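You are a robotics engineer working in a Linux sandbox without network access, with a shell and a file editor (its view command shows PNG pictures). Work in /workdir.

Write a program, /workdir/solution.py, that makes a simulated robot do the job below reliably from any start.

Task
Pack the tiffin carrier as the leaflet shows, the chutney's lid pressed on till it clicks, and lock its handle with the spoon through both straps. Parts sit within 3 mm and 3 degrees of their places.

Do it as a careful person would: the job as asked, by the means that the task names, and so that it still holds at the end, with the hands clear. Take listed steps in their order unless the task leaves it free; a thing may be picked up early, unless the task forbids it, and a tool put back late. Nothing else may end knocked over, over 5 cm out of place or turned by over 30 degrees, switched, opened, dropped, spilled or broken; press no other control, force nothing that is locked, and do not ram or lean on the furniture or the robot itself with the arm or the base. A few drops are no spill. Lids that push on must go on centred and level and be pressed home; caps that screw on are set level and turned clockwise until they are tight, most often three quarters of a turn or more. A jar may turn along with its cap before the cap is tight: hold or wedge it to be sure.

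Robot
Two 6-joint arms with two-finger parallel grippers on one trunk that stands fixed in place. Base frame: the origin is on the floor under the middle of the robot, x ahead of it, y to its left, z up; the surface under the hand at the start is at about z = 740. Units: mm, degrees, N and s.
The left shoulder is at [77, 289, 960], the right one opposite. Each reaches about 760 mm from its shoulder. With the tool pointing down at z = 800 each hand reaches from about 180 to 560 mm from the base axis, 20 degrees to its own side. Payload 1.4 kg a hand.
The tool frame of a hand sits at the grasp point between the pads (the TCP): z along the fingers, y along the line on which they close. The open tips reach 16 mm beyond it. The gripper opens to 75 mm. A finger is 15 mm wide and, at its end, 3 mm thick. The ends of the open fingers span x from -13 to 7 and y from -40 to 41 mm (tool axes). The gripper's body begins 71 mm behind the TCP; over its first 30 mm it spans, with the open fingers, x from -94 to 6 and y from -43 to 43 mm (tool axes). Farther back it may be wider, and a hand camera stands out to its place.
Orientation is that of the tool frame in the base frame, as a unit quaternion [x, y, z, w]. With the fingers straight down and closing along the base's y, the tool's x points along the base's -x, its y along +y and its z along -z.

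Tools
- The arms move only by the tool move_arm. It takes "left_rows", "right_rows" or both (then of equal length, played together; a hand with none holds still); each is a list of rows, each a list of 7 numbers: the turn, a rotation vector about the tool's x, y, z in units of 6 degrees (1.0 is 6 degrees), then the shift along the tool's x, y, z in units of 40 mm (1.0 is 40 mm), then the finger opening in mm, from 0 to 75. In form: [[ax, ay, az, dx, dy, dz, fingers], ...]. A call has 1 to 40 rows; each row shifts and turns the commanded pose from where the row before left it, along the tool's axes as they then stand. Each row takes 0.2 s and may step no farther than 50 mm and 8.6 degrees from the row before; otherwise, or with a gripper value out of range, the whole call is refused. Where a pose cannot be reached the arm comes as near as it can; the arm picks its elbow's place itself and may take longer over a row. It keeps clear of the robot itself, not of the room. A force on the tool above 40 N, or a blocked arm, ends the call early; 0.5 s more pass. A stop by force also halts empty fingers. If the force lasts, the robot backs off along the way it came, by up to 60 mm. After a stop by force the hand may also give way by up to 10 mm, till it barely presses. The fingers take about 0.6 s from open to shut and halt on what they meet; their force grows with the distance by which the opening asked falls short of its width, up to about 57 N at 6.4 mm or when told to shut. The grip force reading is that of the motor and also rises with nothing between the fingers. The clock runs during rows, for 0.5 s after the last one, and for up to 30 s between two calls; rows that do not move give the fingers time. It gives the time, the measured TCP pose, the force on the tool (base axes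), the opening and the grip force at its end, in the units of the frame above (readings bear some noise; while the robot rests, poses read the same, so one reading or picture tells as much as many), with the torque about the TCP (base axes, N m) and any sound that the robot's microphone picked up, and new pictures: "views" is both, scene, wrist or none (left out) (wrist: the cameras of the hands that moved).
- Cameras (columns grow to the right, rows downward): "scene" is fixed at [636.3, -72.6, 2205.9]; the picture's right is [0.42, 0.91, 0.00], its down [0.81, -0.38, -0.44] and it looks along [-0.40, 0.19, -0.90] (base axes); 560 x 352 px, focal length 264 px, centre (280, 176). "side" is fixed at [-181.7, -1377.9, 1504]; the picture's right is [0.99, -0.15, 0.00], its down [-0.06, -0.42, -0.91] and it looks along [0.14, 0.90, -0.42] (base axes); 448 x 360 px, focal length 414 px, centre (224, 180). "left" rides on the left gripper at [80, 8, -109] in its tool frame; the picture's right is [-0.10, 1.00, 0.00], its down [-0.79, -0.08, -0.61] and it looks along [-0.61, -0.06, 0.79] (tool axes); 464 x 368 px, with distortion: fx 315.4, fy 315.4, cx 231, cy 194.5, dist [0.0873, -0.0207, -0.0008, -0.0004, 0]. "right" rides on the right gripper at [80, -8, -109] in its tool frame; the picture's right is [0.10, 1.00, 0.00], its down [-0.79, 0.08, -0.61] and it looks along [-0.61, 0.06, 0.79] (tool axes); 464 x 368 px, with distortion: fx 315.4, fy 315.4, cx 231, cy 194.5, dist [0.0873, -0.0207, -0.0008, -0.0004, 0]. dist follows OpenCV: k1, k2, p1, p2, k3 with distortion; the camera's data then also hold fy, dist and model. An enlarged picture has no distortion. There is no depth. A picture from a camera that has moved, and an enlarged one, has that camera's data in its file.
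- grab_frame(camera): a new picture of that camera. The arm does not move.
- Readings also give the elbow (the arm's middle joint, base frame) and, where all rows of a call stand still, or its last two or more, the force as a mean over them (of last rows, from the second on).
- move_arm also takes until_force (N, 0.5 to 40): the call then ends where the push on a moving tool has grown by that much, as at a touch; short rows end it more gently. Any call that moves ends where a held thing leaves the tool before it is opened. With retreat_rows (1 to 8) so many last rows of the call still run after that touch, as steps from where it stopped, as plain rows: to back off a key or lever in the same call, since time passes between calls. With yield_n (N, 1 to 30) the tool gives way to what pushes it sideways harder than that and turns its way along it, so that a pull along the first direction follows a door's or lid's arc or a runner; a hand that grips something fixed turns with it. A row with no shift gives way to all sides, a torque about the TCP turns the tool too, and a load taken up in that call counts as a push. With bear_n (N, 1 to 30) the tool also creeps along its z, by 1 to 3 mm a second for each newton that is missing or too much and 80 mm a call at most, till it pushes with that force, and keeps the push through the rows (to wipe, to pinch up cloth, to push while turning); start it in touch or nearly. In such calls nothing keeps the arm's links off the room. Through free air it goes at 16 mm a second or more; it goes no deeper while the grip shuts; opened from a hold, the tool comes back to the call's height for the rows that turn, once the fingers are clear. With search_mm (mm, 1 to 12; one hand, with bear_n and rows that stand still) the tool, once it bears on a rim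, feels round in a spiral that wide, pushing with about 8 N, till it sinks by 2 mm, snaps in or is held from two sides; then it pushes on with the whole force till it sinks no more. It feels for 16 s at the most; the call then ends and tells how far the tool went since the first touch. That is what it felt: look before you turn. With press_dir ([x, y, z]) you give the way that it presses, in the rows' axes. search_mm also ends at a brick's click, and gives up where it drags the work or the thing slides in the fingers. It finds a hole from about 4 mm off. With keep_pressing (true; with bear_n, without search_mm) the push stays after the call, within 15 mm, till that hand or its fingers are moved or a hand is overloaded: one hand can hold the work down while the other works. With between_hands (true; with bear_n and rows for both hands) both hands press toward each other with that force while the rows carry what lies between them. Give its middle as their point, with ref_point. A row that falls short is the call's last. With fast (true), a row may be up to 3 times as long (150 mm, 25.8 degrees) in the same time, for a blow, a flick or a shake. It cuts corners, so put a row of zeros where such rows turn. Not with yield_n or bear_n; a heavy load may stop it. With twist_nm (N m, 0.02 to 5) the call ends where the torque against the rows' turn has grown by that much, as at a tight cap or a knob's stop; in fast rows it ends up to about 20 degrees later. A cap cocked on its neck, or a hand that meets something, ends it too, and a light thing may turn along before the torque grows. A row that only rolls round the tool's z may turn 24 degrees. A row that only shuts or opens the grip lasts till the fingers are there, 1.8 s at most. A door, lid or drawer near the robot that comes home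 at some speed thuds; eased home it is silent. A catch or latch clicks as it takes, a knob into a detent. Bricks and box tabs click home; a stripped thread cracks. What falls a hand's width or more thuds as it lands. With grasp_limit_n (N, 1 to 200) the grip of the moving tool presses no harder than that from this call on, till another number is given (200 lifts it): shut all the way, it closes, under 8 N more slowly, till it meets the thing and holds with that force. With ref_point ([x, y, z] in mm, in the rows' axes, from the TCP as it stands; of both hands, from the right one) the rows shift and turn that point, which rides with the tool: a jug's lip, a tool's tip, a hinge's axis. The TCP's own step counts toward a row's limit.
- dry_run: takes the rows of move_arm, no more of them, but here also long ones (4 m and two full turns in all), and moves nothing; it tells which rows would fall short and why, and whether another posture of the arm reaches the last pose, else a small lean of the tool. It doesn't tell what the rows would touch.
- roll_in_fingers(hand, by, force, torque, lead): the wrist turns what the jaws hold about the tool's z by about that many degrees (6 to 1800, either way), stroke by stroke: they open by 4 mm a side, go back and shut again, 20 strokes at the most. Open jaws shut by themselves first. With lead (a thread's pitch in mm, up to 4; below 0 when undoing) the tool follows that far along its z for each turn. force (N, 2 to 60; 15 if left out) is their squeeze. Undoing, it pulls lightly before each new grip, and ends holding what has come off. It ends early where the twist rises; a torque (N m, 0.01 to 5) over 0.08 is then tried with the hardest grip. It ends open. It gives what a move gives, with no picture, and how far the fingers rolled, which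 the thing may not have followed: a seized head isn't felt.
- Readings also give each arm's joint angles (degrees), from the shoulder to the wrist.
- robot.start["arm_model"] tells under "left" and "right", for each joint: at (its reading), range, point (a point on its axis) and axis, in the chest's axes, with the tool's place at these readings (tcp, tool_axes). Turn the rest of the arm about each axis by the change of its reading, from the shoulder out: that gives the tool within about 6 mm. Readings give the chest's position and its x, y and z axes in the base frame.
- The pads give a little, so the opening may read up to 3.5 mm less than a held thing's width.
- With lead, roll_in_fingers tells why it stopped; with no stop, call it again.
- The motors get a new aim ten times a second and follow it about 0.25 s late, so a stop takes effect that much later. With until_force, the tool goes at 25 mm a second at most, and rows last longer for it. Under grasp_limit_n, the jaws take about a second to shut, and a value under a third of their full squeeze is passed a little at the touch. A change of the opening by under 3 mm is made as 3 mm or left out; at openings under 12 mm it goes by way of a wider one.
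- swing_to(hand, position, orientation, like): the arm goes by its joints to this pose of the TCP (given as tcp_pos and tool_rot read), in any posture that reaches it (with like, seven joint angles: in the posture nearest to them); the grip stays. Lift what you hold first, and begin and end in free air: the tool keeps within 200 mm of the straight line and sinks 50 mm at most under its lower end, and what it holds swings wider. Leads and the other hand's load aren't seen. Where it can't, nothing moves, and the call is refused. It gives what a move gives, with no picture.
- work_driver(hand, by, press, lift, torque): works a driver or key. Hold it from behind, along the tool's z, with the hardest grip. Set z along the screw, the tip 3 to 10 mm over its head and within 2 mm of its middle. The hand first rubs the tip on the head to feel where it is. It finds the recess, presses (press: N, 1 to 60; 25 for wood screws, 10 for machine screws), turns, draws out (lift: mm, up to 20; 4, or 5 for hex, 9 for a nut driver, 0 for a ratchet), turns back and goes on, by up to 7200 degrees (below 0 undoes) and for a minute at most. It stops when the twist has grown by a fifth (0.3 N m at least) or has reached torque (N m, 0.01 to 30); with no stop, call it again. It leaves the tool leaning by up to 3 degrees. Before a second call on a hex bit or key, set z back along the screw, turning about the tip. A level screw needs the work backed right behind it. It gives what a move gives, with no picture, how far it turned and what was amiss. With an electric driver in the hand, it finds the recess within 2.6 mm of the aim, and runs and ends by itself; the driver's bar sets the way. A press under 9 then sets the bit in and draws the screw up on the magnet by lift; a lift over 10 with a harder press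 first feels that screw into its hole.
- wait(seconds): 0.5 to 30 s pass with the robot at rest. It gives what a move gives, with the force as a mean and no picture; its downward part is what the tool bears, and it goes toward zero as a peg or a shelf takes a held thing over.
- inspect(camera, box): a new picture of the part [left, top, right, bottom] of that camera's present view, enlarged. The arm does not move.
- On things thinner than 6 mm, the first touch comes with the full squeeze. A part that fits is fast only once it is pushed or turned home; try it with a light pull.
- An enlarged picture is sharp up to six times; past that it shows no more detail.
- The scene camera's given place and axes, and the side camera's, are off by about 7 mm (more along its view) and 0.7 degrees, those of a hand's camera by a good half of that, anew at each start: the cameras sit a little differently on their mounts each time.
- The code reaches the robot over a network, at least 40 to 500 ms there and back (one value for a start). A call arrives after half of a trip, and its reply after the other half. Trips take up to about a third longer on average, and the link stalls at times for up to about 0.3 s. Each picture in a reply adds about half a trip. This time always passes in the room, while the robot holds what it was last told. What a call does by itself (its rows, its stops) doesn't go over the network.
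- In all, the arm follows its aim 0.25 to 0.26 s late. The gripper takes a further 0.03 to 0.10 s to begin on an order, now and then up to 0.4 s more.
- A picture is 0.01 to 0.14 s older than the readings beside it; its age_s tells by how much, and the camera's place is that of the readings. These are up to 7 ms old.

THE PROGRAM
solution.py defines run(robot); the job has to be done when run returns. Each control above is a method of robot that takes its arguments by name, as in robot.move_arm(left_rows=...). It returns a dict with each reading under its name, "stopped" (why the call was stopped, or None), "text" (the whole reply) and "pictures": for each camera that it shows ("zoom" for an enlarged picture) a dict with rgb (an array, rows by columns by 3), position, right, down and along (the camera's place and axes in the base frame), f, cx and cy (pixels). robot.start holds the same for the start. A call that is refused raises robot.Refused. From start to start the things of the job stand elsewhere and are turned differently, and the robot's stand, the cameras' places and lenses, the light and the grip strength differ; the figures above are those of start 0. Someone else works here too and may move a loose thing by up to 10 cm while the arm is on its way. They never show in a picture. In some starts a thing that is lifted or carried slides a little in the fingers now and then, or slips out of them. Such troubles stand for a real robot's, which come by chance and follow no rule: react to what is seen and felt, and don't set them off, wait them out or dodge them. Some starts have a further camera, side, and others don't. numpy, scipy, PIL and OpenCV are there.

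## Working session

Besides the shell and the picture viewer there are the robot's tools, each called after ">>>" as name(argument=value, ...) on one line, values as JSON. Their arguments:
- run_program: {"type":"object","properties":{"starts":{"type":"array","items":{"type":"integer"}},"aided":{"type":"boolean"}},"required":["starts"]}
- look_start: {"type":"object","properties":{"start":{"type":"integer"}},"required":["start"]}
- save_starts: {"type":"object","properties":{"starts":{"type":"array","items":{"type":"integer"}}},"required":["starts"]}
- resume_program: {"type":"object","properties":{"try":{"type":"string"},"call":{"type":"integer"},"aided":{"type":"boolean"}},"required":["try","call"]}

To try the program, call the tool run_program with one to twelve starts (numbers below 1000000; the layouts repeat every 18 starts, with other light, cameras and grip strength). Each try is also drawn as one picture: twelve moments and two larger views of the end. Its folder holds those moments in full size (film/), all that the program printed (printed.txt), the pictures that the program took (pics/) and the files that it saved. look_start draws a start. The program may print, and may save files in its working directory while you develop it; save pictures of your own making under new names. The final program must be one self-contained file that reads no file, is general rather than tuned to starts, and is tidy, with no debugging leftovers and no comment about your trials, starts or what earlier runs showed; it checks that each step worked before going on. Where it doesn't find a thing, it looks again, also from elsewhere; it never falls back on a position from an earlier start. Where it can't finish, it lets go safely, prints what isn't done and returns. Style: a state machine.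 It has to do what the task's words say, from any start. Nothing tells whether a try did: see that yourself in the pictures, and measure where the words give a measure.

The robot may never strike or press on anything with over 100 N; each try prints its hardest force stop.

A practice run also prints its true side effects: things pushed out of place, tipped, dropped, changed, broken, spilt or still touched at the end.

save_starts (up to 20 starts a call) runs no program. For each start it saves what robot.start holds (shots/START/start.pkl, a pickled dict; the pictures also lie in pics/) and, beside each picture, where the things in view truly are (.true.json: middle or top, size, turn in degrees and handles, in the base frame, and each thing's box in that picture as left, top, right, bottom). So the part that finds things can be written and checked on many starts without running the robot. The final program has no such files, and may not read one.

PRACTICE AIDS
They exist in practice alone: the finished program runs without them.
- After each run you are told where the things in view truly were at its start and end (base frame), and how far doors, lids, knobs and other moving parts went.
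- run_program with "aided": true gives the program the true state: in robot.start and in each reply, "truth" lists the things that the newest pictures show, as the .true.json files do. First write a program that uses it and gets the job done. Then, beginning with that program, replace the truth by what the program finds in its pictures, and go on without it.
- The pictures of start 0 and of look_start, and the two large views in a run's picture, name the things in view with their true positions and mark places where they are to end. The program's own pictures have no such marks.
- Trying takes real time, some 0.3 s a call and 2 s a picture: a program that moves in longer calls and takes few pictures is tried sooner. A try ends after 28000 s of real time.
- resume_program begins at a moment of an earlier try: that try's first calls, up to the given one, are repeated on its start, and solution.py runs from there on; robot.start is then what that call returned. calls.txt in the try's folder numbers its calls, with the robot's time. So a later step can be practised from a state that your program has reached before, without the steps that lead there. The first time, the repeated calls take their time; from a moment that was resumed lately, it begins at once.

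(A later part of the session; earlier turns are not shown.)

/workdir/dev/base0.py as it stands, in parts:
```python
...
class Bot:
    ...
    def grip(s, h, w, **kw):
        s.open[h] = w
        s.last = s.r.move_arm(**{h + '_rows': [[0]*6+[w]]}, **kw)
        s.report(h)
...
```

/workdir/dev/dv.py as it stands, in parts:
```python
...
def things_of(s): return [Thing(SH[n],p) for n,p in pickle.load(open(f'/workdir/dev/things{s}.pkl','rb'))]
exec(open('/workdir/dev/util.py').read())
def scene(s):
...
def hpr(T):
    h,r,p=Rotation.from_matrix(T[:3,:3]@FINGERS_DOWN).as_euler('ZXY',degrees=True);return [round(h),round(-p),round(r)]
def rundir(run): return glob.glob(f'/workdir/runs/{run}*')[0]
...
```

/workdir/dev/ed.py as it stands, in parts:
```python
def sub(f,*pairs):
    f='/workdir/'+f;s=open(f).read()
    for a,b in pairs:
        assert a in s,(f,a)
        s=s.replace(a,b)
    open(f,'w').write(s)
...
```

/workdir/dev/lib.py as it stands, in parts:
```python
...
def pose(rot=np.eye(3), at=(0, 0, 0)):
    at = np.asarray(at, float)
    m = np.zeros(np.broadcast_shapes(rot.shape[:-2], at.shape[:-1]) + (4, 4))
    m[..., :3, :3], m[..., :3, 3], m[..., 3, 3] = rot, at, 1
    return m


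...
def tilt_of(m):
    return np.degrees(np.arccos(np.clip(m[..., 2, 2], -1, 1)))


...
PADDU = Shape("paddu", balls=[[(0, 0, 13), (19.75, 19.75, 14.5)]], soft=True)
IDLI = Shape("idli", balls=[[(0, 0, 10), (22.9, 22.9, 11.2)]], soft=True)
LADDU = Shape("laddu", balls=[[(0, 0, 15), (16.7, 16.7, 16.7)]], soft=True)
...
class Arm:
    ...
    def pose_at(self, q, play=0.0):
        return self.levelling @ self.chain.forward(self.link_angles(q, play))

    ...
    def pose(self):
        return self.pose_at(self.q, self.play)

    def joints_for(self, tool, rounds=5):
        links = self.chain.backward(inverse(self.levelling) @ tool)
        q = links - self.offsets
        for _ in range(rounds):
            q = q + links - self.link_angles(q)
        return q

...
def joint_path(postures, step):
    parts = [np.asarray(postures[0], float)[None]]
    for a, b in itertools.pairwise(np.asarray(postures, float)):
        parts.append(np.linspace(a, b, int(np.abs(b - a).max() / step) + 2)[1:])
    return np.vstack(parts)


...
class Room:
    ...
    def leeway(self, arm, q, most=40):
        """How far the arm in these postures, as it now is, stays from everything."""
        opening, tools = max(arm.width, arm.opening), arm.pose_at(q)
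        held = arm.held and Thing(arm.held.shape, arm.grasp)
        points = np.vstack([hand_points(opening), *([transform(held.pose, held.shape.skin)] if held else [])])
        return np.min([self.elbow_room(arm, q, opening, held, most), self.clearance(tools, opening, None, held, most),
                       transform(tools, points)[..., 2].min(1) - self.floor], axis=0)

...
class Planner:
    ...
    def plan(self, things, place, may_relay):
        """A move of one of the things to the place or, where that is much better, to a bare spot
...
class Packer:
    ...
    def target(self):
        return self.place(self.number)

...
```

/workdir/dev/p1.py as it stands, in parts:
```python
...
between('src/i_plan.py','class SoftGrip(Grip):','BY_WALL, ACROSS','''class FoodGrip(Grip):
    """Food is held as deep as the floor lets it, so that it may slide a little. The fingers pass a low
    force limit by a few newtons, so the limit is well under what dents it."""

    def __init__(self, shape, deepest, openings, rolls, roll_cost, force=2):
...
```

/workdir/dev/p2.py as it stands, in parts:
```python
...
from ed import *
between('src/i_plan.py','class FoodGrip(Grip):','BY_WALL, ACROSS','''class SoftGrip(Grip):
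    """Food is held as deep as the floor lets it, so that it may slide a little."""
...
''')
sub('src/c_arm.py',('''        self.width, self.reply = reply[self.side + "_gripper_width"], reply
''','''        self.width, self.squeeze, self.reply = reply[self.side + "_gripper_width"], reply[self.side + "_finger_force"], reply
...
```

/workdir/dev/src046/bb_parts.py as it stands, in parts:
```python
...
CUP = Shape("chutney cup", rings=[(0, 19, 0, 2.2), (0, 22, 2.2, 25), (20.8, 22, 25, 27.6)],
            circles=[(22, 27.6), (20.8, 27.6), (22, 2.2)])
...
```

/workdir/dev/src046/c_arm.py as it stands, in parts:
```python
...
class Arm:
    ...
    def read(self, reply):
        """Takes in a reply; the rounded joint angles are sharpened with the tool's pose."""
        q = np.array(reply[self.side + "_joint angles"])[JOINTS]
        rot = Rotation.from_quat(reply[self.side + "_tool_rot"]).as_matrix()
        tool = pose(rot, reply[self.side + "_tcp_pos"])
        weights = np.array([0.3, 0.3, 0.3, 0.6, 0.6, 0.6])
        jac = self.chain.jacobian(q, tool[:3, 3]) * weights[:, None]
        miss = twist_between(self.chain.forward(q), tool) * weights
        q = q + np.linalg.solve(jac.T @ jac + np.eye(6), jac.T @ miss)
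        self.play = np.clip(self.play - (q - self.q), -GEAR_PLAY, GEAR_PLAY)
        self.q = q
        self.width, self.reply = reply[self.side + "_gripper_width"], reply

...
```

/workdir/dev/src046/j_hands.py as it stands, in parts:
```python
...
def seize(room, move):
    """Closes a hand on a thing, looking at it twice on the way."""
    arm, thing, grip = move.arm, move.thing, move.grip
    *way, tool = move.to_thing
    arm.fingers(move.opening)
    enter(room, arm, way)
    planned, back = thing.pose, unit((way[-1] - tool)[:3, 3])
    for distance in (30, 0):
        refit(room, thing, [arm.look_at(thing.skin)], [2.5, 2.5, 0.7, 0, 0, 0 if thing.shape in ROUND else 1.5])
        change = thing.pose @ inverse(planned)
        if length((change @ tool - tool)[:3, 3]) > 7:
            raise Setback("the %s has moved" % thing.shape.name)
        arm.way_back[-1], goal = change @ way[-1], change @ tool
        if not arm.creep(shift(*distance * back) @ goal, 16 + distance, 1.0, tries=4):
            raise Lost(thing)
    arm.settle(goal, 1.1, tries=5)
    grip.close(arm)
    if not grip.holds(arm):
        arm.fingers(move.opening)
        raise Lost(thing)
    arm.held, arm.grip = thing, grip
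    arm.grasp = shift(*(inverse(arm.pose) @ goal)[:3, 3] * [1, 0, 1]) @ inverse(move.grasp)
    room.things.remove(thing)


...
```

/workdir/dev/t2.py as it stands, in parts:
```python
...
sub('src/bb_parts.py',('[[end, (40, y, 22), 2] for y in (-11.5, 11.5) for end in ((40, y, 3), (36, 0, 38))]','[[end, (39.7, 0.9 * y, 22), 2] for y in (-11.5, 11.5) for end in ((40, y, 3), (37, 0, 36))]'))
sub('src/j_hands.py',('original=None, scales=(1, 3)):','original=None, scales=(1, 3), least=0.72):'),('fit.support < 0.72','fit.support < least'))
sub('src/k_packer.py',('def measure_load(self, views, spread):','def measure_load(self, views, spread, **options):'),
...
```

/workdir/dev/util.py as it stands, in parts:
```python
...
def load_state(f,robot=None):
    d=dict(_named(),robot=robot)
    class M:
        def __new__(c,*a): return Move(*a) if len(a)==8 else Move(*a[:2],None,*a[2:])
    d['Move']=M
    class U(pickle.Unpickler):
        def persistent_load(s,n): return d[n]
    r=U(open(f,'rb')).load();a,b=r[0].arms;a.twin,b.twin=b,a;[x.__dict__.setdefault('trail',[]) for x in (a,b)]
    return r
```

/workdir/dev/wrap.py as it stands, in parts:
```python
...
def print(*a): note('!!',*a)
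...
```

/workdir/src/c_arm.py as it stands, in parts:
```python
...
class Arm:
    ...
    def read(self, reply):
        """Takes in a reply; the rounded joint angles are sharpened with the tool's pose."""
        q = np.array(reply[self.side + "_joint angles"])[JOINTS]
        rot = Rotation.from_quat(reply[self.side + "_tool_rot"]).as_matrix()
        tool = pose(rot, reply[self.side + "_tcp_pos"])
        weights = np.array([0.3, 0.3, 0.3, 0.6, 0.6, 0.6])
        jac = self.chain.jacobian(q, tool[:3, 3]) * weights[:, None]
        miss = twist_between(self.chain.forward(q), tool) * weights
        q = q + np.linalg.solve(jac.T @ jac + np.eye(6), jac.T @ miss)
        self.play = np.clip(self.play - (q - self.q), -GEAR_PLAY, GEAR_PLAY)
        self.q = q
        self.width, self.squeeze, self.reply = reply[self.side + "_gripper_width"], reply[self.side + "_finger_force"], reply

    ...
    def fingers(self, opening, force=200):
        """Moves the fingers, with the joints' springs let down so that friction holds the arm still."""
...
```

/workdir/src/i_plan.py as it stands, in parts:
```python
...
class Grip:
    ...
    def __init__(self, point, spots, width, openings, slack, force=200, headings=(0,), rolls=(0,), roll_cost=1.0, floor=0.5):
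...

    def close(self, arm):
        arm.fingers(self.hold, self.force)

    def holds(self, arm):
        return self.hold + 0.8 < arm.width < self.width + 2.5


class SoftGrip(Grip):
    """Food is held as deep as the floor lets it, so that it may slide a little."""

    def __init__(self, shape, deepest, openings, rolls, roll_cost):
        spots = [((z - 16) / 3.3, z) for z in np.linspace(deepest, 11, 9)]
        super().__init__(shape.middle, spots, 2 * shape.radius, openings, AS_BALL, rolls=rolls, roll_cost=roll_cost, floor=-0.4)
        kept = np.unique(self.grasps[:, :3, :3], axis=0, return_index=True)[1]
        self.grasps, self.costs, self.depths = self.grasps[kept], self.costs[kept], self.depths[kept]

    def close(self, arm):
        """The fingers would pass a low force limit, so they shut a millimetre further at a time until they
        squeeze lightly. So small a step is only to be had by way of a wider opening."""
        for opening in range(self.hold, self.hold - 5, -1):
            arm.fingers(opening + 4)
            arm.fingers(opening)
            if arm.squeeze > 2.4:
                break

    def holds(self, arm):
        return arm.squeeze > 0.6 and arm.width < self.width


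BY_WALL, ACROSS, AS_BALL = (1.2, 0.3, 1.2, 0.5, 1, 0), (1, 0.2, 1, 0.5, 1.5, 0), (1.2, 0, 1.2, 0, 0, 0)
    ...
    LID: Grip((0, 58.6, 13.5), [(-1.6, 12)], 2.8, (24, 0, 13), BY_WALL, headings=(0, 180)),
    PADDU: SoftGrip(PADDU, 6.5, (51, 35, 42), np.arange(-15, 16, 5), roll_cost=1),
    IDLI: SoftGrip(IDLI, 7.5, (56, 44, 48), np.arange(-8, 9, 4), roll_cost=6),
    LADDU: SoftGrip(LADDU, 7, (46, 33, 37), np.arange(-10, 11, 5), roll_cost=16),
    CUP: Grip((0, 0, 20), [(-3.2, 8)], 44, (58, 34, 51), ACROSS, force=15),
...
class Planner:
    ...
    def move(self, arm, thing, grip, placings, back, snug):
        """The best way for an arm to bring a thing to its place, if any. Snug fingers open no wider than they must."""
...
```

```bash
cd /workdir && cat dev/ed.py && cp -r dev/src046 /tmp/src046 && cat > /tmp/e.py <<'E'
import sys;sys.path.insert(0,'dev')
from ed import *
sub('src/i_plan.py',
('''    def close(self, arm):
        arm.fingers(self.hold, self.force)

    def holds''','''    def holds'''),
('''    def __init__(self, shape, deepest, openings, rolls, roll_cost):
        spots = [((z - 16) / 3.3, z) for z in np.linspace(deepest, 11, 9)]
        super().__init__(shape.middle, spots, 2 * shape.radius, openings, AS_BALL, rolls=rolls, roll_cost=roll_cost, floor=-0.4)
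''','''    def __init__(self, shape, deepest, openings, force, rolls, roll_cost):
        spots = [((z - 16) / 3.3, z) for z in np.linspace(deepest, 11, 9)]
        super().__init__(shape.middle, spots, 2 * shape.radius, openings, AS_BALL, force, rolls=rolls, roll_cost=roll_cost, floor=-0.4)
'''),
('''    PADDU: SoftGrip(PADDU, 6.5, (51, 35, 42), np''','''    PADDU: SoftGrip(PADDU, 6.5, (51, 0, 42), 1, np'''),
('''    IDLI: SoftGrip(IDLI, 7.5, (56, 44, 48), np''','''    IDLI: SoftGrip(IDLI, 7.5, (56, 0, 48), 2, np'''),
('''    LADDU: SoftGrip(LADDU, 7, (46, 33, 37), np''','''    LADDU: SoftGrip(LADDU, 7, (46, 0, 37), 2, np'''),
('''    """Food is held as deep as the floor lets it, so that it may slide a little."""
''','''    """Food is held as deep as the floor lets it, so that it may slide a little. The fingers pass a low
    force limit by some newtons, so the limit is well under what dents it."""
'''))
s=open('src/i_plan.py').read()
a=s.index('''
    def close(self, arm):
        """The fingers would''');b=s.index('\n\nBY_WALL')
open('src/i_plan.py','w').write(s[:a]+s[b:])
sub('src/c_arm.py',('self.width, self.squeeze, self.reply = reply[self.side + "_gripper_width"], reply[self.side + "_finger_force"], reply','self.width, self.reply = reply[self.side + "_gripper_width"], reply'))
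sub('src/j_hands.py',('''    grip.close(arm)
''','''    if thing.shape.soft:
        arm.fingers(min(move.opening, grip.width + 3))
    arm.fingers(grip.hold, grip.force)
'''))
E
python3 /tmp/e.py; sed -n 20,42p src/i_plan.py; grep -n "PADDU =\|IDLI =\|LADDU =" src/*.py; cat dev/wrap.py; grep -n "FoodGrip\|SpongyGrip" -r runs/047_start57/*.py dev/src046/*.py | head
```

```text
def sub(f,*pairs):
    f='/workdir/'+f;s=open(f).read()
    for a,b in pairs:
        assert a in s,(f,a)
        s=s.replace(a,b)
    open(f,'w').write(s)
def between(f,a,b,new):
    f='/workdir/'+f;s=open(f).read();i=s.index(a);j=s.index(b,i+1) if b else len(s)
    open(f,'w').write(s[:i]+new+s[j:])
        self.grasps, self.costs, self.depths = grasps[free], costs[free], z.max() - z[free]

    def holds(self, arm):
        return self.hold + 0.8 < arm.width < self.width + 2.5


class SoftGrip(Grip):
    """Food is held as deep as the floor lets it, so that it may slide a little. The fingers pass a low
    force limit by some newtons, so the limit is well under what dents it."""

    def __init__(self, shape, deepest, openings, force, rolls, roll_cost):
        spots = [((z - 16) / 3.3, z) for z in np.linspace(deepest, 11, 9)]
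        super().__init__(shape.middle, spots, 2 * shape.radius, openings, AS_BALL, force, rolls=rolls, roll_cost=roll_cost, floor=-0.4)
        kept = np.unique(self.grasps[:, :3, :3], axis=0, return_index=True)[1]
        self.grasps, self.costs, self.depths = self.grasps[kept], self.costs[kept], self.depths[kept]


BY_WALL, ACROSS, AS_BALL = (1.2, 0.3, 1.2, 0.5, 1, 0), (1, 0.2, 1, 0.5, 1.5, 0), (1.2, 0, 1.2, 0, 0, 0)
GRIPS = {
    TIN: Grip((0, 58.6, 39), [(-3.6, 7)], 2.8, (24, 0, 13), BY_WALL, headings=(0, 180)),
    LID: Grip((0, 58.6, 13.5), [(-1.6, 12)], 2.8, (24, 0, 13), BY_WALL, headings=(0, 180)),
    PADDU: SoftGrip(PADDU, 6.5, (51, 0, 42), 1, np.arange(-15, 16, 5), roll_cost=1),
    IDLI: SoftGrip(IDLI, 7.5, (56, 0, 48), 2, np.arange(-8, 9, 4), roll_cost=6),
src/bb_parts.py:24:PADDU = Shape("paddu", balls=[[(0, 0, 13), (19.75, 19.75, 14.5)]], soft=True)
src/bb_parts.py:25:IDLI = Shape("idli", balls=[[(0, 0, 10), (22.9, 22.9, 11.2)]], soft=True)
src/bb_parts.py:26:LADDU = Shape("laddu", balls=[[(0, 0, 15), (16.7, 16.7, 16.7)]], soft=True)
_run=run
CALLS=[];FITS=[];TRACE=open('trace.txt','w')
np.set_printoptions(suppress=True,linewidth=170,precision=1)
import re
CALL0=[0]
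import builtins
def print(*a): note('!!',*a)
def note(*a): builtins.print(re.sub(' +',' ',' '.join(map(str,(CALL0[0]+len(CALLS),)+a))).replace('[ ','[').replace(' ]',']').replace('-0. ','0 ').replace('. ',' '),file=TRACE,flush=True)
class Spy:
    def __init__(s,r): s.r=r;s.start=r.start;s.Refused=r.Refused
    def __getattr__(s,n):
        def f(**k):
            o=getattr(s.r,n)(**k);CALLS.append((n,k,{a:b for a,b in o.items() if a!='pictures'}))
            x=[l for l in o['text'].split('\n') if not l.startswith(('left','right','time','chest','taken'))]
            if o['stopped'] or x and n!='inspect': note('!!',n,o['stopped'],x)
            return o
        return f
def hook(cls,name,after):
    old=getattr(cls,name)
    def new(*a,**k):
        r=old(*a,**k);after(r,*a,**k);return r
    setattr(cls,name,new)
def _seen(v,*a,**k): v.n=NV[0];keep(v,'',call=len(CALLS))
hook(Arm,'look',_seen);hook(Arm,'look_at',_seen)
QUIET=[0]
def _fit(r,f,shape,guess,views,spread,others=(),axes=None):
    if QUIET[0]: return
    ns=[getattr(v,'n',-1) for v in views]
    FITS.append(dict(shape=shape.name,guess=guess,views=ns,spread=spread,others=[(t.shape.name,t.pose) for t in others],axes=axes,parts=[(t.shape.name,t.pose) for t in getattr(shape,"parts",[])],**f.__dict__))
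    note('F%d'%(len(FITS)-1),shape.name,ns,f.pose[:3,3],'d',twist_between(guess,f.pose),'sup %.2f seen %.2f'%(f.support,f.seen),f.doubt)
hook(Arm,'bear',lambda r,a,rest,pt,f:note('bear',f[2],transform(a.pose,pt)-transform(a.pose_at(rest),pt),a.q-rest,'F',np.array(a.reply[a.side+'_force'])))
hook(Fit,'__init__',_fit)
hook(Arm,'settle',lambda r,a,g,*x,**k:note('settle',a.side[0],g[:3,3],twist_between(g,a.pose),'F',np.array(a.reply[a.side+'_force'])))
hook(Arm,'fingers',lambda r,a,*x,**k:note('fingers',a.side[0],x,a.width,a.reply[a.side+'_finger_force']))
def run(robot):
    try: _run(Spy(robot))
    finally: save();pickle.dump(CALLS,open('calls.pkl','wb'));pickle.dump(FITS,open('fits.pkl','wb'))
runs/047_start57/solution.py:1449:class FoodGrip(Grip):
runs/047_start57/solution.py:1460:class SpongyGrip(FoodGrip):
runs/047_start57/solution.py:1475:    PADDU: SpongyGrip(PADDU, 6.5, (51, 33.5, 42), np.arange(-15, 16, 5), roll_cost=1, force=20),
runs/047_start57/solution.py:1476:    IDLI: FoodGrip(IDLI, 7.5, (56, 36, 48.2), np.arange(-8, 9, 4), roll_cost=6),
runs/047_start57/solution.py:1477:    LADDU: FoodGrip(LADDU, 7, (46, 24, 36.7), np.arange(-10, 11, 5), roll_cost=16),
```

```bash
cd /workdir && python3 - <<'E'
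import sys;sys.path.insert(0,'dev')
from ed import *
sub('src/j_hands.py',('grip.width + 3))','grip.width + 3.5))'))
sub('dev/util.py',("    d['Move']=M\n","    d['Move']=M;d['FoodGrip']=d['SpongyGrip']=SoftGrip\n"))
E
python3 dev/build.py -; cat dev/e9.py; cat dev/t42.py; sed -n 1,60p dev/dv.py; awk '$1>=660 && $1<=700' runs/047_start60/trace.txt | cut -c1-200; ls runs/047_start60 | grep state06
```

```text
def run(robot):
    import json,glob,time
    cfg=json.load(open('/workdir/dev/cfg.json'))
    if 'resume' in cfg:
        p,name=load_state(sorted(glob.glob('/workdir/runs/%s*/state%04d*'%tuple(cfg['resume'])),key=os.path.getmtime)[0],robot);state=getattr(p,cfg.get('state',name));CALL0[0]=cfg['resume'][1]
        p.__dict__.setdefault('misses',{n:0 for n in p.packed});p.planner.__dict__.setdefault('failed',[]);p.room.__dict__.setdefault('left_edge',0)
        for a in p.arms:
            a.__dict__.setdefault('grip',None)
            if a.doubt.ndim==3: a.lag,a.load,a.doubt=FRICTION_LAG.copy(),0.,np.diag(np.r_[AIM_DOUBT,np.full(6,.06),0]**2)
        exec(cfg.get('exec',''))
    else:
        p=Packer(robot);state=p.survey
        if cfg.get('scene'):
            s=next(s for s in(0,3,4,7,8,11,13,17) if pickle.load(open(f'/workdir/shots/{s}/start.pkl','rb'))['left_tcp_pos']==robot.start['left_tcp_pos'])
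            load_scene(p.arms,p.room,s);p.room.park();state=p.orient
    while state:
        n=state.__name__;QUIET[0]=n=='survey'
        p.survey_views=p.survey_views if not p.room.frame else []
        dump_state((p,n),'state%04d_%s.pkl'%(CALL0[0]+len(CALLS),n),robot)
        if n=='choose' and len(p.packed)>=cfg.get('upto',99) or sum(p.setbacks.values())>cfg.get('setbacks',99): break
        if n in('fetch','nudge'): m=p.move;note('== '+('MOVE' if n=='fetch' else 'NUDGE'),p.number,m.thing.shape.name,m.arm.side[0],hpr(m.to_thing[-1]),hpr(m.to_place[-1]),'m%.1f'%m.merit,'' if p.direct else 'RELAY')
        else: note('--',n,round(time.process_time()),__import__('resource').getrusage(0).ru_maxrss//1000)
        state=p.step(state)
        if n=='check' and p.direct and state==p.choose: t=p.move.thing;note('== PLACED' if p.number in p.packed else '!! OFF',transform(inverse(p.place(p.number)),t.pose[:3,3]),'t%.1f'%tilt_of(t.pose),[k for k in range(p.number) if k not in p.packed] or '')
def hpr(T):
    h,r,p=Rotation.from_matrix(T[:3,:3]@FINGERS_DOWN).as_euler('ZXY',degrees=True);return '%d,%d,%d'%(round(h),round(-p),round(r))
from dv import *
for r,f in (('045_start44','state0740_recover'),('045_start47','state0327_recover')):
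    p,_=load_state(rundir(r)+'/%s.pkl'%f);room=p.room;a=p.arms[0];a.trail=[]
    print(a.q,a.pose[:3,3],hpr(a.pose),a.twin.pose[:3,3],hpr(a.twin.pose),room.leeway(a,np.array([a.q,PARKED])))
    print(room.leeway(a,joint_path([a.q,PARKED],5)).round())
    t0=time.time();q=room.postures(a,3000);q=q[room.leeway(a,q)>30];print(len(q),time.time()-t0)
    n=0
    for v in q[:100]:
        ok=[room.leeway(a,joint_path([e,v],4)).min()>16 for e in (a.q,PARKED)];n+=np.array([*ok,all(ok)])
    print(n,time.time()-t0)
    for i in range(3):
        t0=time.time()
        try: print(np.round(room.route(a,PARKED)))
        except Setback as e: print(e,time.time()-t0)
import sys,pickle,glob,os,time; sys.path.insert(0,'/workdir/dev')
import lib; from lib import *
from mont import mont
from PIL import Image
np.set_printoptions(suppress=True,linewidth=170,precision=2)
class Rb: pass
def arms_of(s=0,cal=None):
    r=Rb(); r.start=pickle.load(open(f'/workdir/shots/{s}/start.pkl','rb'))
    arms=[Arm(r,h) for h in('left','right')]
    if cal:
        for a,c in zip(arms,pickle.load(open(cal,'rb'))): a.offsets,a.base_error,a.flex,a.mount=c
    return arms
def load(run,cal=None):
    d=glob.glob(f'/workdir/runs/{run}*')[0];s=int(d.split('start')[1])
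    cal=cal or next((f for f in(d+'/cal.pkl',f'/workdir/dev/cal{s}.pkl') if os.path.exists(f)),None)
    arms=arms_of(s%18,cal);V=[]
    for e in sum((pickle.load(open(f,'rb')) for f in sorted(glob.glob(d+'/log*.pkl'))),[]):
        v=View.__new__(View);v.__dict__.update(e);v.arm=arms[v.side=='right'];V.append(v)
    return arms,V
def show(ims,cols=4,scale=1,out='/workdir/dev/m1.png',labels=None,gamma=1):
    ims=[getattr(i,'rgb',i) for i in ims];h=max(i.shape[0] for i in ims);w=max(i.shape[1] for i in ims)
    ims=[np.pad(i if i.ndim==3 else np.dstack([i]*3),((0,h-i.shape[0]),(0,w-i.shape[1]),(0,0))) for i in ims]
    mont([Image.fromarray(np.uint8(255*(np.clip(i,0,255)/255)**gamma)) for i in ims],out,cols,scale,labels or [str(i) for i in range(len(ims))])
def draw(v,pts,k=2,col=(255,0,0),im=None,line=False):
    im=cv2.resize(v.rgb,None,fx=k,fy=k,interpolation=cv2.INTER_CUBIC) if im is None else im
    u=np.round(((v.project(np.asarray(pts,float))+.5)*k-.5)*16).astype(np.int32)
    if line: cv2.polylines(im,[u],False,col,1,cv2.LINE_AA,4)
    else:
        for p in u: cv2.circle(im,tuple(map(int,p)),10,col,-1,cv2.LINE_AA,4)
    return im
def rect(v,T,xr,yr,res=.2,step=10,gamma=.6):
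    """warp onto plane z=0 of pose T, x to the right, y up; with grid ticks"""
    xs=np.arange(xr[0],xr[1],res);ys=np.arange(yr[1],yr[0],-res);X,Y=np.meshgrid(xs,ys)
    u=v.project(transform(T,np.c_[X.ravel(),Y.ravel(),0*X.ravel()])).reshape(*X.shape,2).astype(np.float32)
    im=cv2.remap(v.rgb,u,None,cv2.INTER_CUBIC);im=np.uint8(255*(im/255)**gamma);o=im.copy()
    for x in range(int(np.ceil(xr[0]/step))*step,int(xr[1]),step):
        c=int(round((x-xr[0])/res));cv2.line(o,(c,0),(c,9999),(255,0,0),1);cv2.putText(im,str(x),(c+1,im.shape[0]-3),0,.35,(255,255,0));cv2.putText(o,str(x),(c+1,im.shape[0]-3),0,.35,(255,255,0))
    for y in range(int(np.ceil(yr[0]/step))*step,int(yr[1]),step):
        c=int(round((yr[1]-y)/res));cv2.line(o,(0,c),(9999,c),(255,0,0),1);cv2.putText(im,str(y),(0,c-1),0,.35,(255,255,0));cv2.putText(o,str(y),(0,c-1),0,.35,(255,255,0))
    return cv2.addWeighted(im,.75,o,.25,0)
def plane(x,y,at=(0,0,0)): return pose(np.array([x,y,np.cross(x,y)]).T,at)
def overlay(v,shape,T,k=1.5,others=(),im=None,col=(255,0,0)):
    p,_=shape.outline(transform(inverse(T),v.pose[:3,3]));p=transform(T,p)
    return draw(v,p[in_sight([Thing(shape,T),*others],p,v.pose[:3,3])],k,col,im)
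def say(f,n=''): print(n,f.pose[:3,3],to_rotvec(f.pose[:3,:3]@turn(EZ,-heading_of(f.pose[:3,0])))[:2],round(heading_of(f.pose[:3,0]),2),'sup %.2f seen %.2f'%(f.support,f.seen),f.doubt)
import json
SURV={0:'011_start0',7:'011_start7',**{s:f'012_start{s}' for s in(3,4,8,11,13,17)}}
def truth(s):
    seen={}
    for f in glob.glob(f'/workdir/shots/{s%18}/pics/*.true.json'):
        for t in json.load(open(f))['things']: seen[tuple(t['centre'])]=t
    K=dict(frame=FRAME,tin=TIN,lid=LID,dumpling=PADDU,idli=IDLI,laddu=LADDU,cup=CUP,handle=HANDLE)
    return [Thing(K[t['name'].split()[-1]],upright(np.array(t['centre'])-[0,0,t['size'][2]/2],t['yaw'])) for t in seen.values()]
SH={s.name:s for s in COLOURS}
def things_of(s): return [Thing(SH[n],p) for n,p in pickle.load(open(f'/workdir/dev/things{s}.pkl','rb'))]
exec(open('/workdir/dev/util.py').read())
def scene(s):
    arms=arms_of(s%18);room=Room(arms);load_scene(arms,room,s)
    for a in arms: a.q=PARKED.copy()
    return arms,room
660 fingers l (13,) 12.6 0.0
661 settle l [398.8 47.9 895.4] [-0.5 0.1 -0.9 0.1 0.1 -0.] F [0.2 -0.6 -2.1]
662 settle l [398.8 47.9 918.5] [-1 0 -0.5 0 0 -0.] F [1 -0.2 -1.1]
663 settle l [398.8 48 941.5] [-1.5 0.1 -1.9 0.1 0.1 -0.] F [-5.1 3.4 -2.2]
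664 settle l [398.8 48 964.5] [-1 0.3 -0.2 0.1 0 -0.2] F [-3.5 2.5 -2.9]
666 fingers l (75,) 74.8 0.2
666 -- choose 127 432
666 -- check 127 432
670 F140 frame [146] [455.8 52.9 739.1] d [-0.3 -0.2 -0.2 0 0 0.3] sup 0.98 seen 0.53 [0.2 0.4 0.4 0 0 0.1]
670 F141 frame [147] [455.6 53.2 738.8] d [-0.3 0.3 -0.3 0 0 -0.2] sup 0.92 seen 0.57 [0.2 0.1 0.3 0 0 0.2]
670 F142 frame [146, 147] [455.8 52.8 739.1] d [0 -0.1 0 0 0 0.1] sup 0.96 seen 1.09 [0.1 0.1 0 0 0 0.1]
670 F143 tin [146, 147] [456.5 52.4 827.2] d [-0.2 0.5 1 0.3 0.2 -0.] sup 0.95 seen 1.53 [0.1 0.1 0.2 0.2 0.2 0.]
670 == PLACED [0.4 0.3 1.] t0.4 
670 -- choose 131 432
671 == MOVE 10 chutney cup l -30,-20,0 115,-20,0 m-0.6 RELAY
672 fingers l (58,) 57.7 0.1
674 F144 chutney cup [148] [215.1 89.6 739.8] d [-0.3 0.6 -0.4 0 0 -0.] sup 1.00 seen 0.72 [0.1 0.1 0.3 0 0 0.]
677 settle l [220.9 86.3 797.6] [0 0.3 0.6 -0.2 0 0.2] F [2.2 -3.1 -0.5]
678 F145 chutney cup [149] [215.4 89.1 739.8] d [0.3 -0.5 0 0 0 -0.] sup 0.97 seen 0.77 [0.1 0.1 0.3 0 0 0.]
680 settle l [218.1 87.9 783.3] [-0.4 1 -0.6 -0.1 0 0.2] F [2 -2.9 -2.]
683 settle l [215.2 89.3 768.4] [-0.2 0.8 -0.4 0 0 0.] F [-1.3 0.8 0.7]
683 settle l [215.2 89.3 768.4] [-0.2 0.8 -0.4 0 0 0.] F [-1.3 0.8 0.7]
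684 fingers l (34, 15) 43.1 15.4
686 settle l [221.5 85.8 806.7] [0.4 1.2 -1.6 0 0.2 0.1] F [-0.1 -0.3 -3.1]
687 settle l [228.2 81.8 831.7] [0.6 1.4 0 -0.1 0.2 0.2] F [-1.2 0 -2.]
688 F146 chutney cup [150] [229.2 82.9 803.1] d [-0.1 0.2 -0.3 0.1 0.2 -0.] sup 0.95 seen 0.55 [0.1 0.1 0.2 0.2 0.3 0.]
688 -- bring 132 432
688 !! Setback: no free way for the left arm
688 -- recover 135 432
689 fingers l (34.0, 15) 43.1 15.1
689 -- put_aside 135 432
689 -- bring 135 432
689 !! Setback: no free way for the left arm
689 -- recover 138 432
690 fingers l (34.0, 15) 43.1 15.1
690 -- put_aside 138 432
690 -- bring 138 432
690 !! Setback: no free way for the left arm
690 -- recover 140 432
691 fingers l (34.0, 15) 43.1 15.2
691 -- put_aside 140 432
691 -- bring 140 432
691 !! Setback: no free way for the left arm
691 -- recover 143 432
692 fingers l (34.0, 15) 43.1 15.0
692 -- put_aside 143 432
692 -- bring 143 432
692 !! Setback: no free way for the left arm
692 -- recover 146 432
693 fingers l (34.0, 15) 43.1 15.2
693 -- put_aside 146 432
693 -- bring 146 432
693 !! Setback: no free way for the left arm
693 -- recover 148 432
694 fingers l (34.0, 15) 43.1 15.4
694 -- put_aside 148 432
694 -- bring 148 432
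694 !! Setback: no free way for the left arm
694 -- recover 151 432
695 fingers l (34.0, 15) 43.1 14.8
695 -- put_aside 151 432
695 -- bring 151 432
695 !! Setback: no free way for the left arm
695 -- recover 154 432
696 fingers l (34.0, 15) 43.1 15.4
696 -- put_aside 154 432
696 -- bring 154 432
696 !! Setback: no free way for the left arm
696 -- recover 156 432
697 fingers l (34.0, 15) 43.1 15.4
697 -- put_aside 156 432
697 -- bring 156 432
697 !! Setback: no free way for the left arm
697 -- recover 159 432
698 fingers l (34.0, 15) 43.1 14.7
698 -- put_aside 159 432
698 -- bring 159 432
698 !! Setback: no free way for the left arm
state0601_lower.pkl
state0611_release.pkl
state0617_check.pkl
state0617_choose.pkl
state0621_choose.pkl
state0623_fetch.pkl
state0639_sight.pkl
state0641_bring.pkl
state0644_lower.pkl
state0659_release.pkl
state0666_check.pkl
state0666_choose.pkl
state0670_choose.pkl
state0671_fetch.pkl
state0688_bring.pkl
state0688_recover.pkl
state0689_bring.pkl
state0689_put_aside.pkl
state0689_recover.pkl
state0690_bring.pkl
state0690_put_aside.pkl
state0690_recover.pkl
state0691_bring.pkl
state0691_put_aside.pkl
state0691_recover.pkl
state0692_bring.pkl
state0692_put_aside.pkl
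state0692_recover.pkl
state0693_bring.pkl
state0693_put_aside.pkl
state0693_recover.pkl
state0694_bring.pkl
state0694_put_aside.pkl
state0694_recover.pkl
state0695_bring.pkl
state0695_put_aside.pkl
state0695_recover.pkl
state0696_bring.pkl
state0696_put_aside.pkl
state0696_recover.pkl
state0697_bring.pkl
state0697_put_aside.pkl
state0697_recover.pkl
state0698_bring.pkl
state0698_put_aside.pkl
state0698_recover.pkl
```

```bash
cd /workdir/dev && export OMP_NUM_THREADS=1 OPENBLAS_NUM_THREADS=1 && cat > t43.py <<'E'
from dv import *
p,_=load_state(rundir('047_start60')+'/state0688_bring.pkl');room=p.room;a=p.arms[0]
g=a.joints_for(p.way[0])
print(a.q,a.pose[:3,3],hpr(a.pose),'\n',g,p.way[0][:3,3],hpr(p.way[0]),room.leeway(a,np.array([a.q,g])),p.goal[:3,3])
P=joint_path([a.q,g],8)
print(room.leeway(a,P).round(),tilt_of(a.pose_at(P)@a.grasp).round())
print(a.chain.limits)
p,_=load_state(rundir('047_start60')+'/state0670_choose.pkl');room=p.room
p.number=10
cup=[t for t in room.things if t.shape is CUP]
m,d=p.planner.plan(cup,p.target(),False);print(m and (m.merit,m.arm.side,hpr(m.to_thing[-1]),hpr(m.to_place[-1])))
E
python3 t43.py; sed -n 1,83p ../src/bb_parts.py
```

```text
[47.32 34.81 99.74 62.13 83.43 14.89] [228.81  83.16 831.7 ] [-30, -20, 0] 
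 [-71.08  47.85  78.79  65.79  76.89  40.78] [250.11 619.75 823.61] [115, -20, 0] [40.   28.33] [250. 620. 740.]
[ 40.  23.   1.  -5.  32.  40.  40.  40.  40.   6. -19. -74. -85. -56.  -1.  28.] [0. 0. 0. 0. 0. 1. 1. 1. 1. 1. 1. 0. 0. 0. 0. 0.]
[[-148.  173.]
 [ -88.  118.]
 [   2.  175.]
 [ -88.   88.]
 [   2.  178.]
 [-118.  118.]]
(np.float64(-3.832296046473841), 'left', [-10, -15, 0], [-151, -15, 0])
def rectangle(x0, x1, half_width, z):
    return [(x0, -half_width, z), (x1, -half_width, z), (x1, half_width, z), (x0, half_width, z), (x0, -half_width, z)]


def strap_face(x):
    side = [(x, 11, 8), (x, 11, 140), (x, 11, 161.3), (x, 6, 168)]
    hole = [(x, -6.2, 150), (x, -6.2, 158), (x, 6.2, 158), (x, 6.2, 150), (x, -6.2, 150)]
    return [side + [(x, -y, z) for x, y, z in side[::-1]], hole]


FRAME = Shape("frame", rings=[(0, 65, 0, 3), (58, 61, 2, 7)],
              boxes=both_ends([[(62.2, -11, 0), (64.8, 11, 150)], [(62.2, -11, 150), (64.8, -6.2, 161.3)],
                               [(62.2, 6.2, 150), (64.8, 11, 161.3)], [(62.2, -8, 158), (64.8, 8, 165)],
                               [(62.2, -6, 165), (64.8, 6, 168)]]),
              circles=[(65, 3)], lines=both_ends(strap_face(62.2) + strap_face(64.8)))
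FRAME_FOOT = Shape("frame's foot", rings=FRAME.rings, circles=[(65, 3), (61, 7), (58, 7)])
STRAP_EDGES = Shape("straps", rings=FRAME.rings, lines=both_ends(strap_face(63.5)), spacing=6)
TIN = Shape("tin", rings=[(0, 56.2, 0, 5), (57.2, 60, 5.6, 46.8)], circles=[(59.4, 47), (57.8, 47), (60, 5.6)])
LID = Shape("lid", rings=[(0, 56.2, 0, 5), (57.2, 60, 5.6, 16.8)], circles=[(59.4, 17), (57.8, 17), (60, 5.6)])
CUP = Shape("chutney cup", rings=[(0, 19, 0, 2.2), (0, 22, 2.2, 25), (20.8, 22, 25, 27.6)],
            circles=[(22, 27.6), (20.8, 27.6), (22, 2.2)])
CAP = Shape("chutney lid", rings=[(0, 23.3, 0, 11.4), (23, 24, 0, 10.6), (24, 24.8, 0, 2)],
            circles=[(24, 10.8), (24.8, 0.2)])
PADDU = Shape("paddu", balls=[[(0, 0, 13), (19.75, 19.75, 14.5)]], soft=True)
IDLI = Shape("idli", balls=[[(0, 0, 10), (22.9, 22.9, 11.2)]], soft=True)
LADDU = Shape("laddu", balls=[[(0, 0, 15), (16.7, 16.7, 16.7)]], soft=True)
HANDLE = Shape("handle",
               boxes=[[(-60.2, -17, 0), (60.2, 17, 3)]] + both_ends([
                   [(66.8, -17, 0), (74.5, 17, 3)], [(60.2, 12.4, 0), (66.8, 17, 3)], [(60.2, -17, 0), (66.8, -12.4, 3)]]),
               rods=[[(-38, 0, 38), (38, 0, 38), 9]] + both_ends(
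                   [[end, (39.7, 0.9 * y, 22), 2] for y in (-11.5, 11.5) for end in ((40, y, 3), (37, 0, 36))]),
               lines=[rectangle(-74.5, 74.5, 17, 3)] + both_ends([rectangle(60.2, 66.8, 12.4, 3)]))
# The spoon's origin is the point of its shaft that ends up over the middle of the carrier.
SHAFT = [(81, 4), (-43, 4), (-83, 4), (-90, 1.5)]
SPOON = Shape("spoon", boxes=[[(-83, -4, 0), (81, 4, 3)], [(-90, -1.5, 0), (-83, 1.5, 3)],
                              [(84, -8, -1), (117, 8, 2.9)], [(91, -12, -4), (110, 12, 2.9)]],
              lines=[[(x, y, z) for x, y in SHAFT] + [(x, -y, z) for x, y in SHAFT[::-1]] for z in (0.3, 3)]
              + [around(24)[1:] * [-20.3, 14, 0] + [100.3, 0, 3]])
REST = Shape("spoon rest", boxes=[[(-49, -18, 0), (49, 18, 4)]] + both_ends([[(49, -20, 0), (59, 20, 15)]]),
             lines=both_ends([rectangle(49, 59, 20, 15)]) + [[(-49, y, 4), (49, y, 4)] for y in (-18, 18)])

STAND_X, STAND_Z = 152, 872
STAND = Thing(Shape("robot's stand", boxes=[[(-90, -450, 812), (STAND_X, 450, STAND_Z)]],
                    rods=[[(-70, 0, STAND_Z), (-70, 0, 1500), 45]]), np.eye(4))
WRIST = (-44, 0, -171)
PALM = Shape("palm and camera", boxes=[[(-94, -43, -63), (8, 43, -101)], [(-44, -18, -112), (80, 18, -135)]],
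             rods=[[(-44, 0, -100), (-44, 0, -200), 33], [(87, -28, -119), (87, 28, -119), 23]])
# Sections of a finger: z, x of its back and front, y of its pad and outside from the pad's end.
FINGER = np.array([[16, -6, 6.3, 0, 2], [0, -20, 6.5, 0, 5], [-9, -28, 6.8, 0, 6.5], [-20, -38, 7.2, 0.6, 11],
                   [-30, -47, 7.6, 1.2, 15.5], [-40, -59, 8, 1.8, 20], [-48, -76, 8.4, 2.4, 23.5],
                   [-53, -94, 8.6, 2.7, 26], [-70, -94, 9, 3, 26]])


def finger_corners(opening):
    """Corners by finger, section and corner."""
    z, back, front, pad, outside = FINGER.T
    corners = np.stack([np.c_[x, y + opening / 2, z] for x, y in
                        [(back, pad), (front, pad), (front, outside), (back, outside)]], 1)
    return np.array([corners, corners * [1, -1, 1]])


class Hand:
    """The shape of a hand in its tool frame."""
    middle, size = np.array([8.0, 0, -92]), 165

    def __init__(self, opening):
        self.opening = opening

    def distance(self, points):
        x, y, z = np.moveaxis(points, -1, 0)
        back, front, pad, outside = (np.interp(-z, -FINGER[:, 0], column) for column in FINGER.T[1:])
        y = np.abs(y) - self.opening / 2
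        fingers = beyond(np.maximum(0.75 * (back - x), x - front), np.maximum(pad - y, 0.95 * (y - outside)),
                         np.maximum(z - FINGER[0, 0], FINGER[-1, 0] - z))
        return np.minimum(fingers, PALM.distance(points))


def hand_points(opening):
    """A coarse cloud of points on the hand."""
    return np.vstack([grid([-94, -43, 8], [-43, 0, 43], [-63, -101, -150]), grid([-80, -10], [-35, 35], [-200]),
                      grid([70, 104], [-28, 28], [-102, -136]), finger_corners(opening)[:, [0, 2, 4, 7, 8]].reshape(-1, 3)])
```

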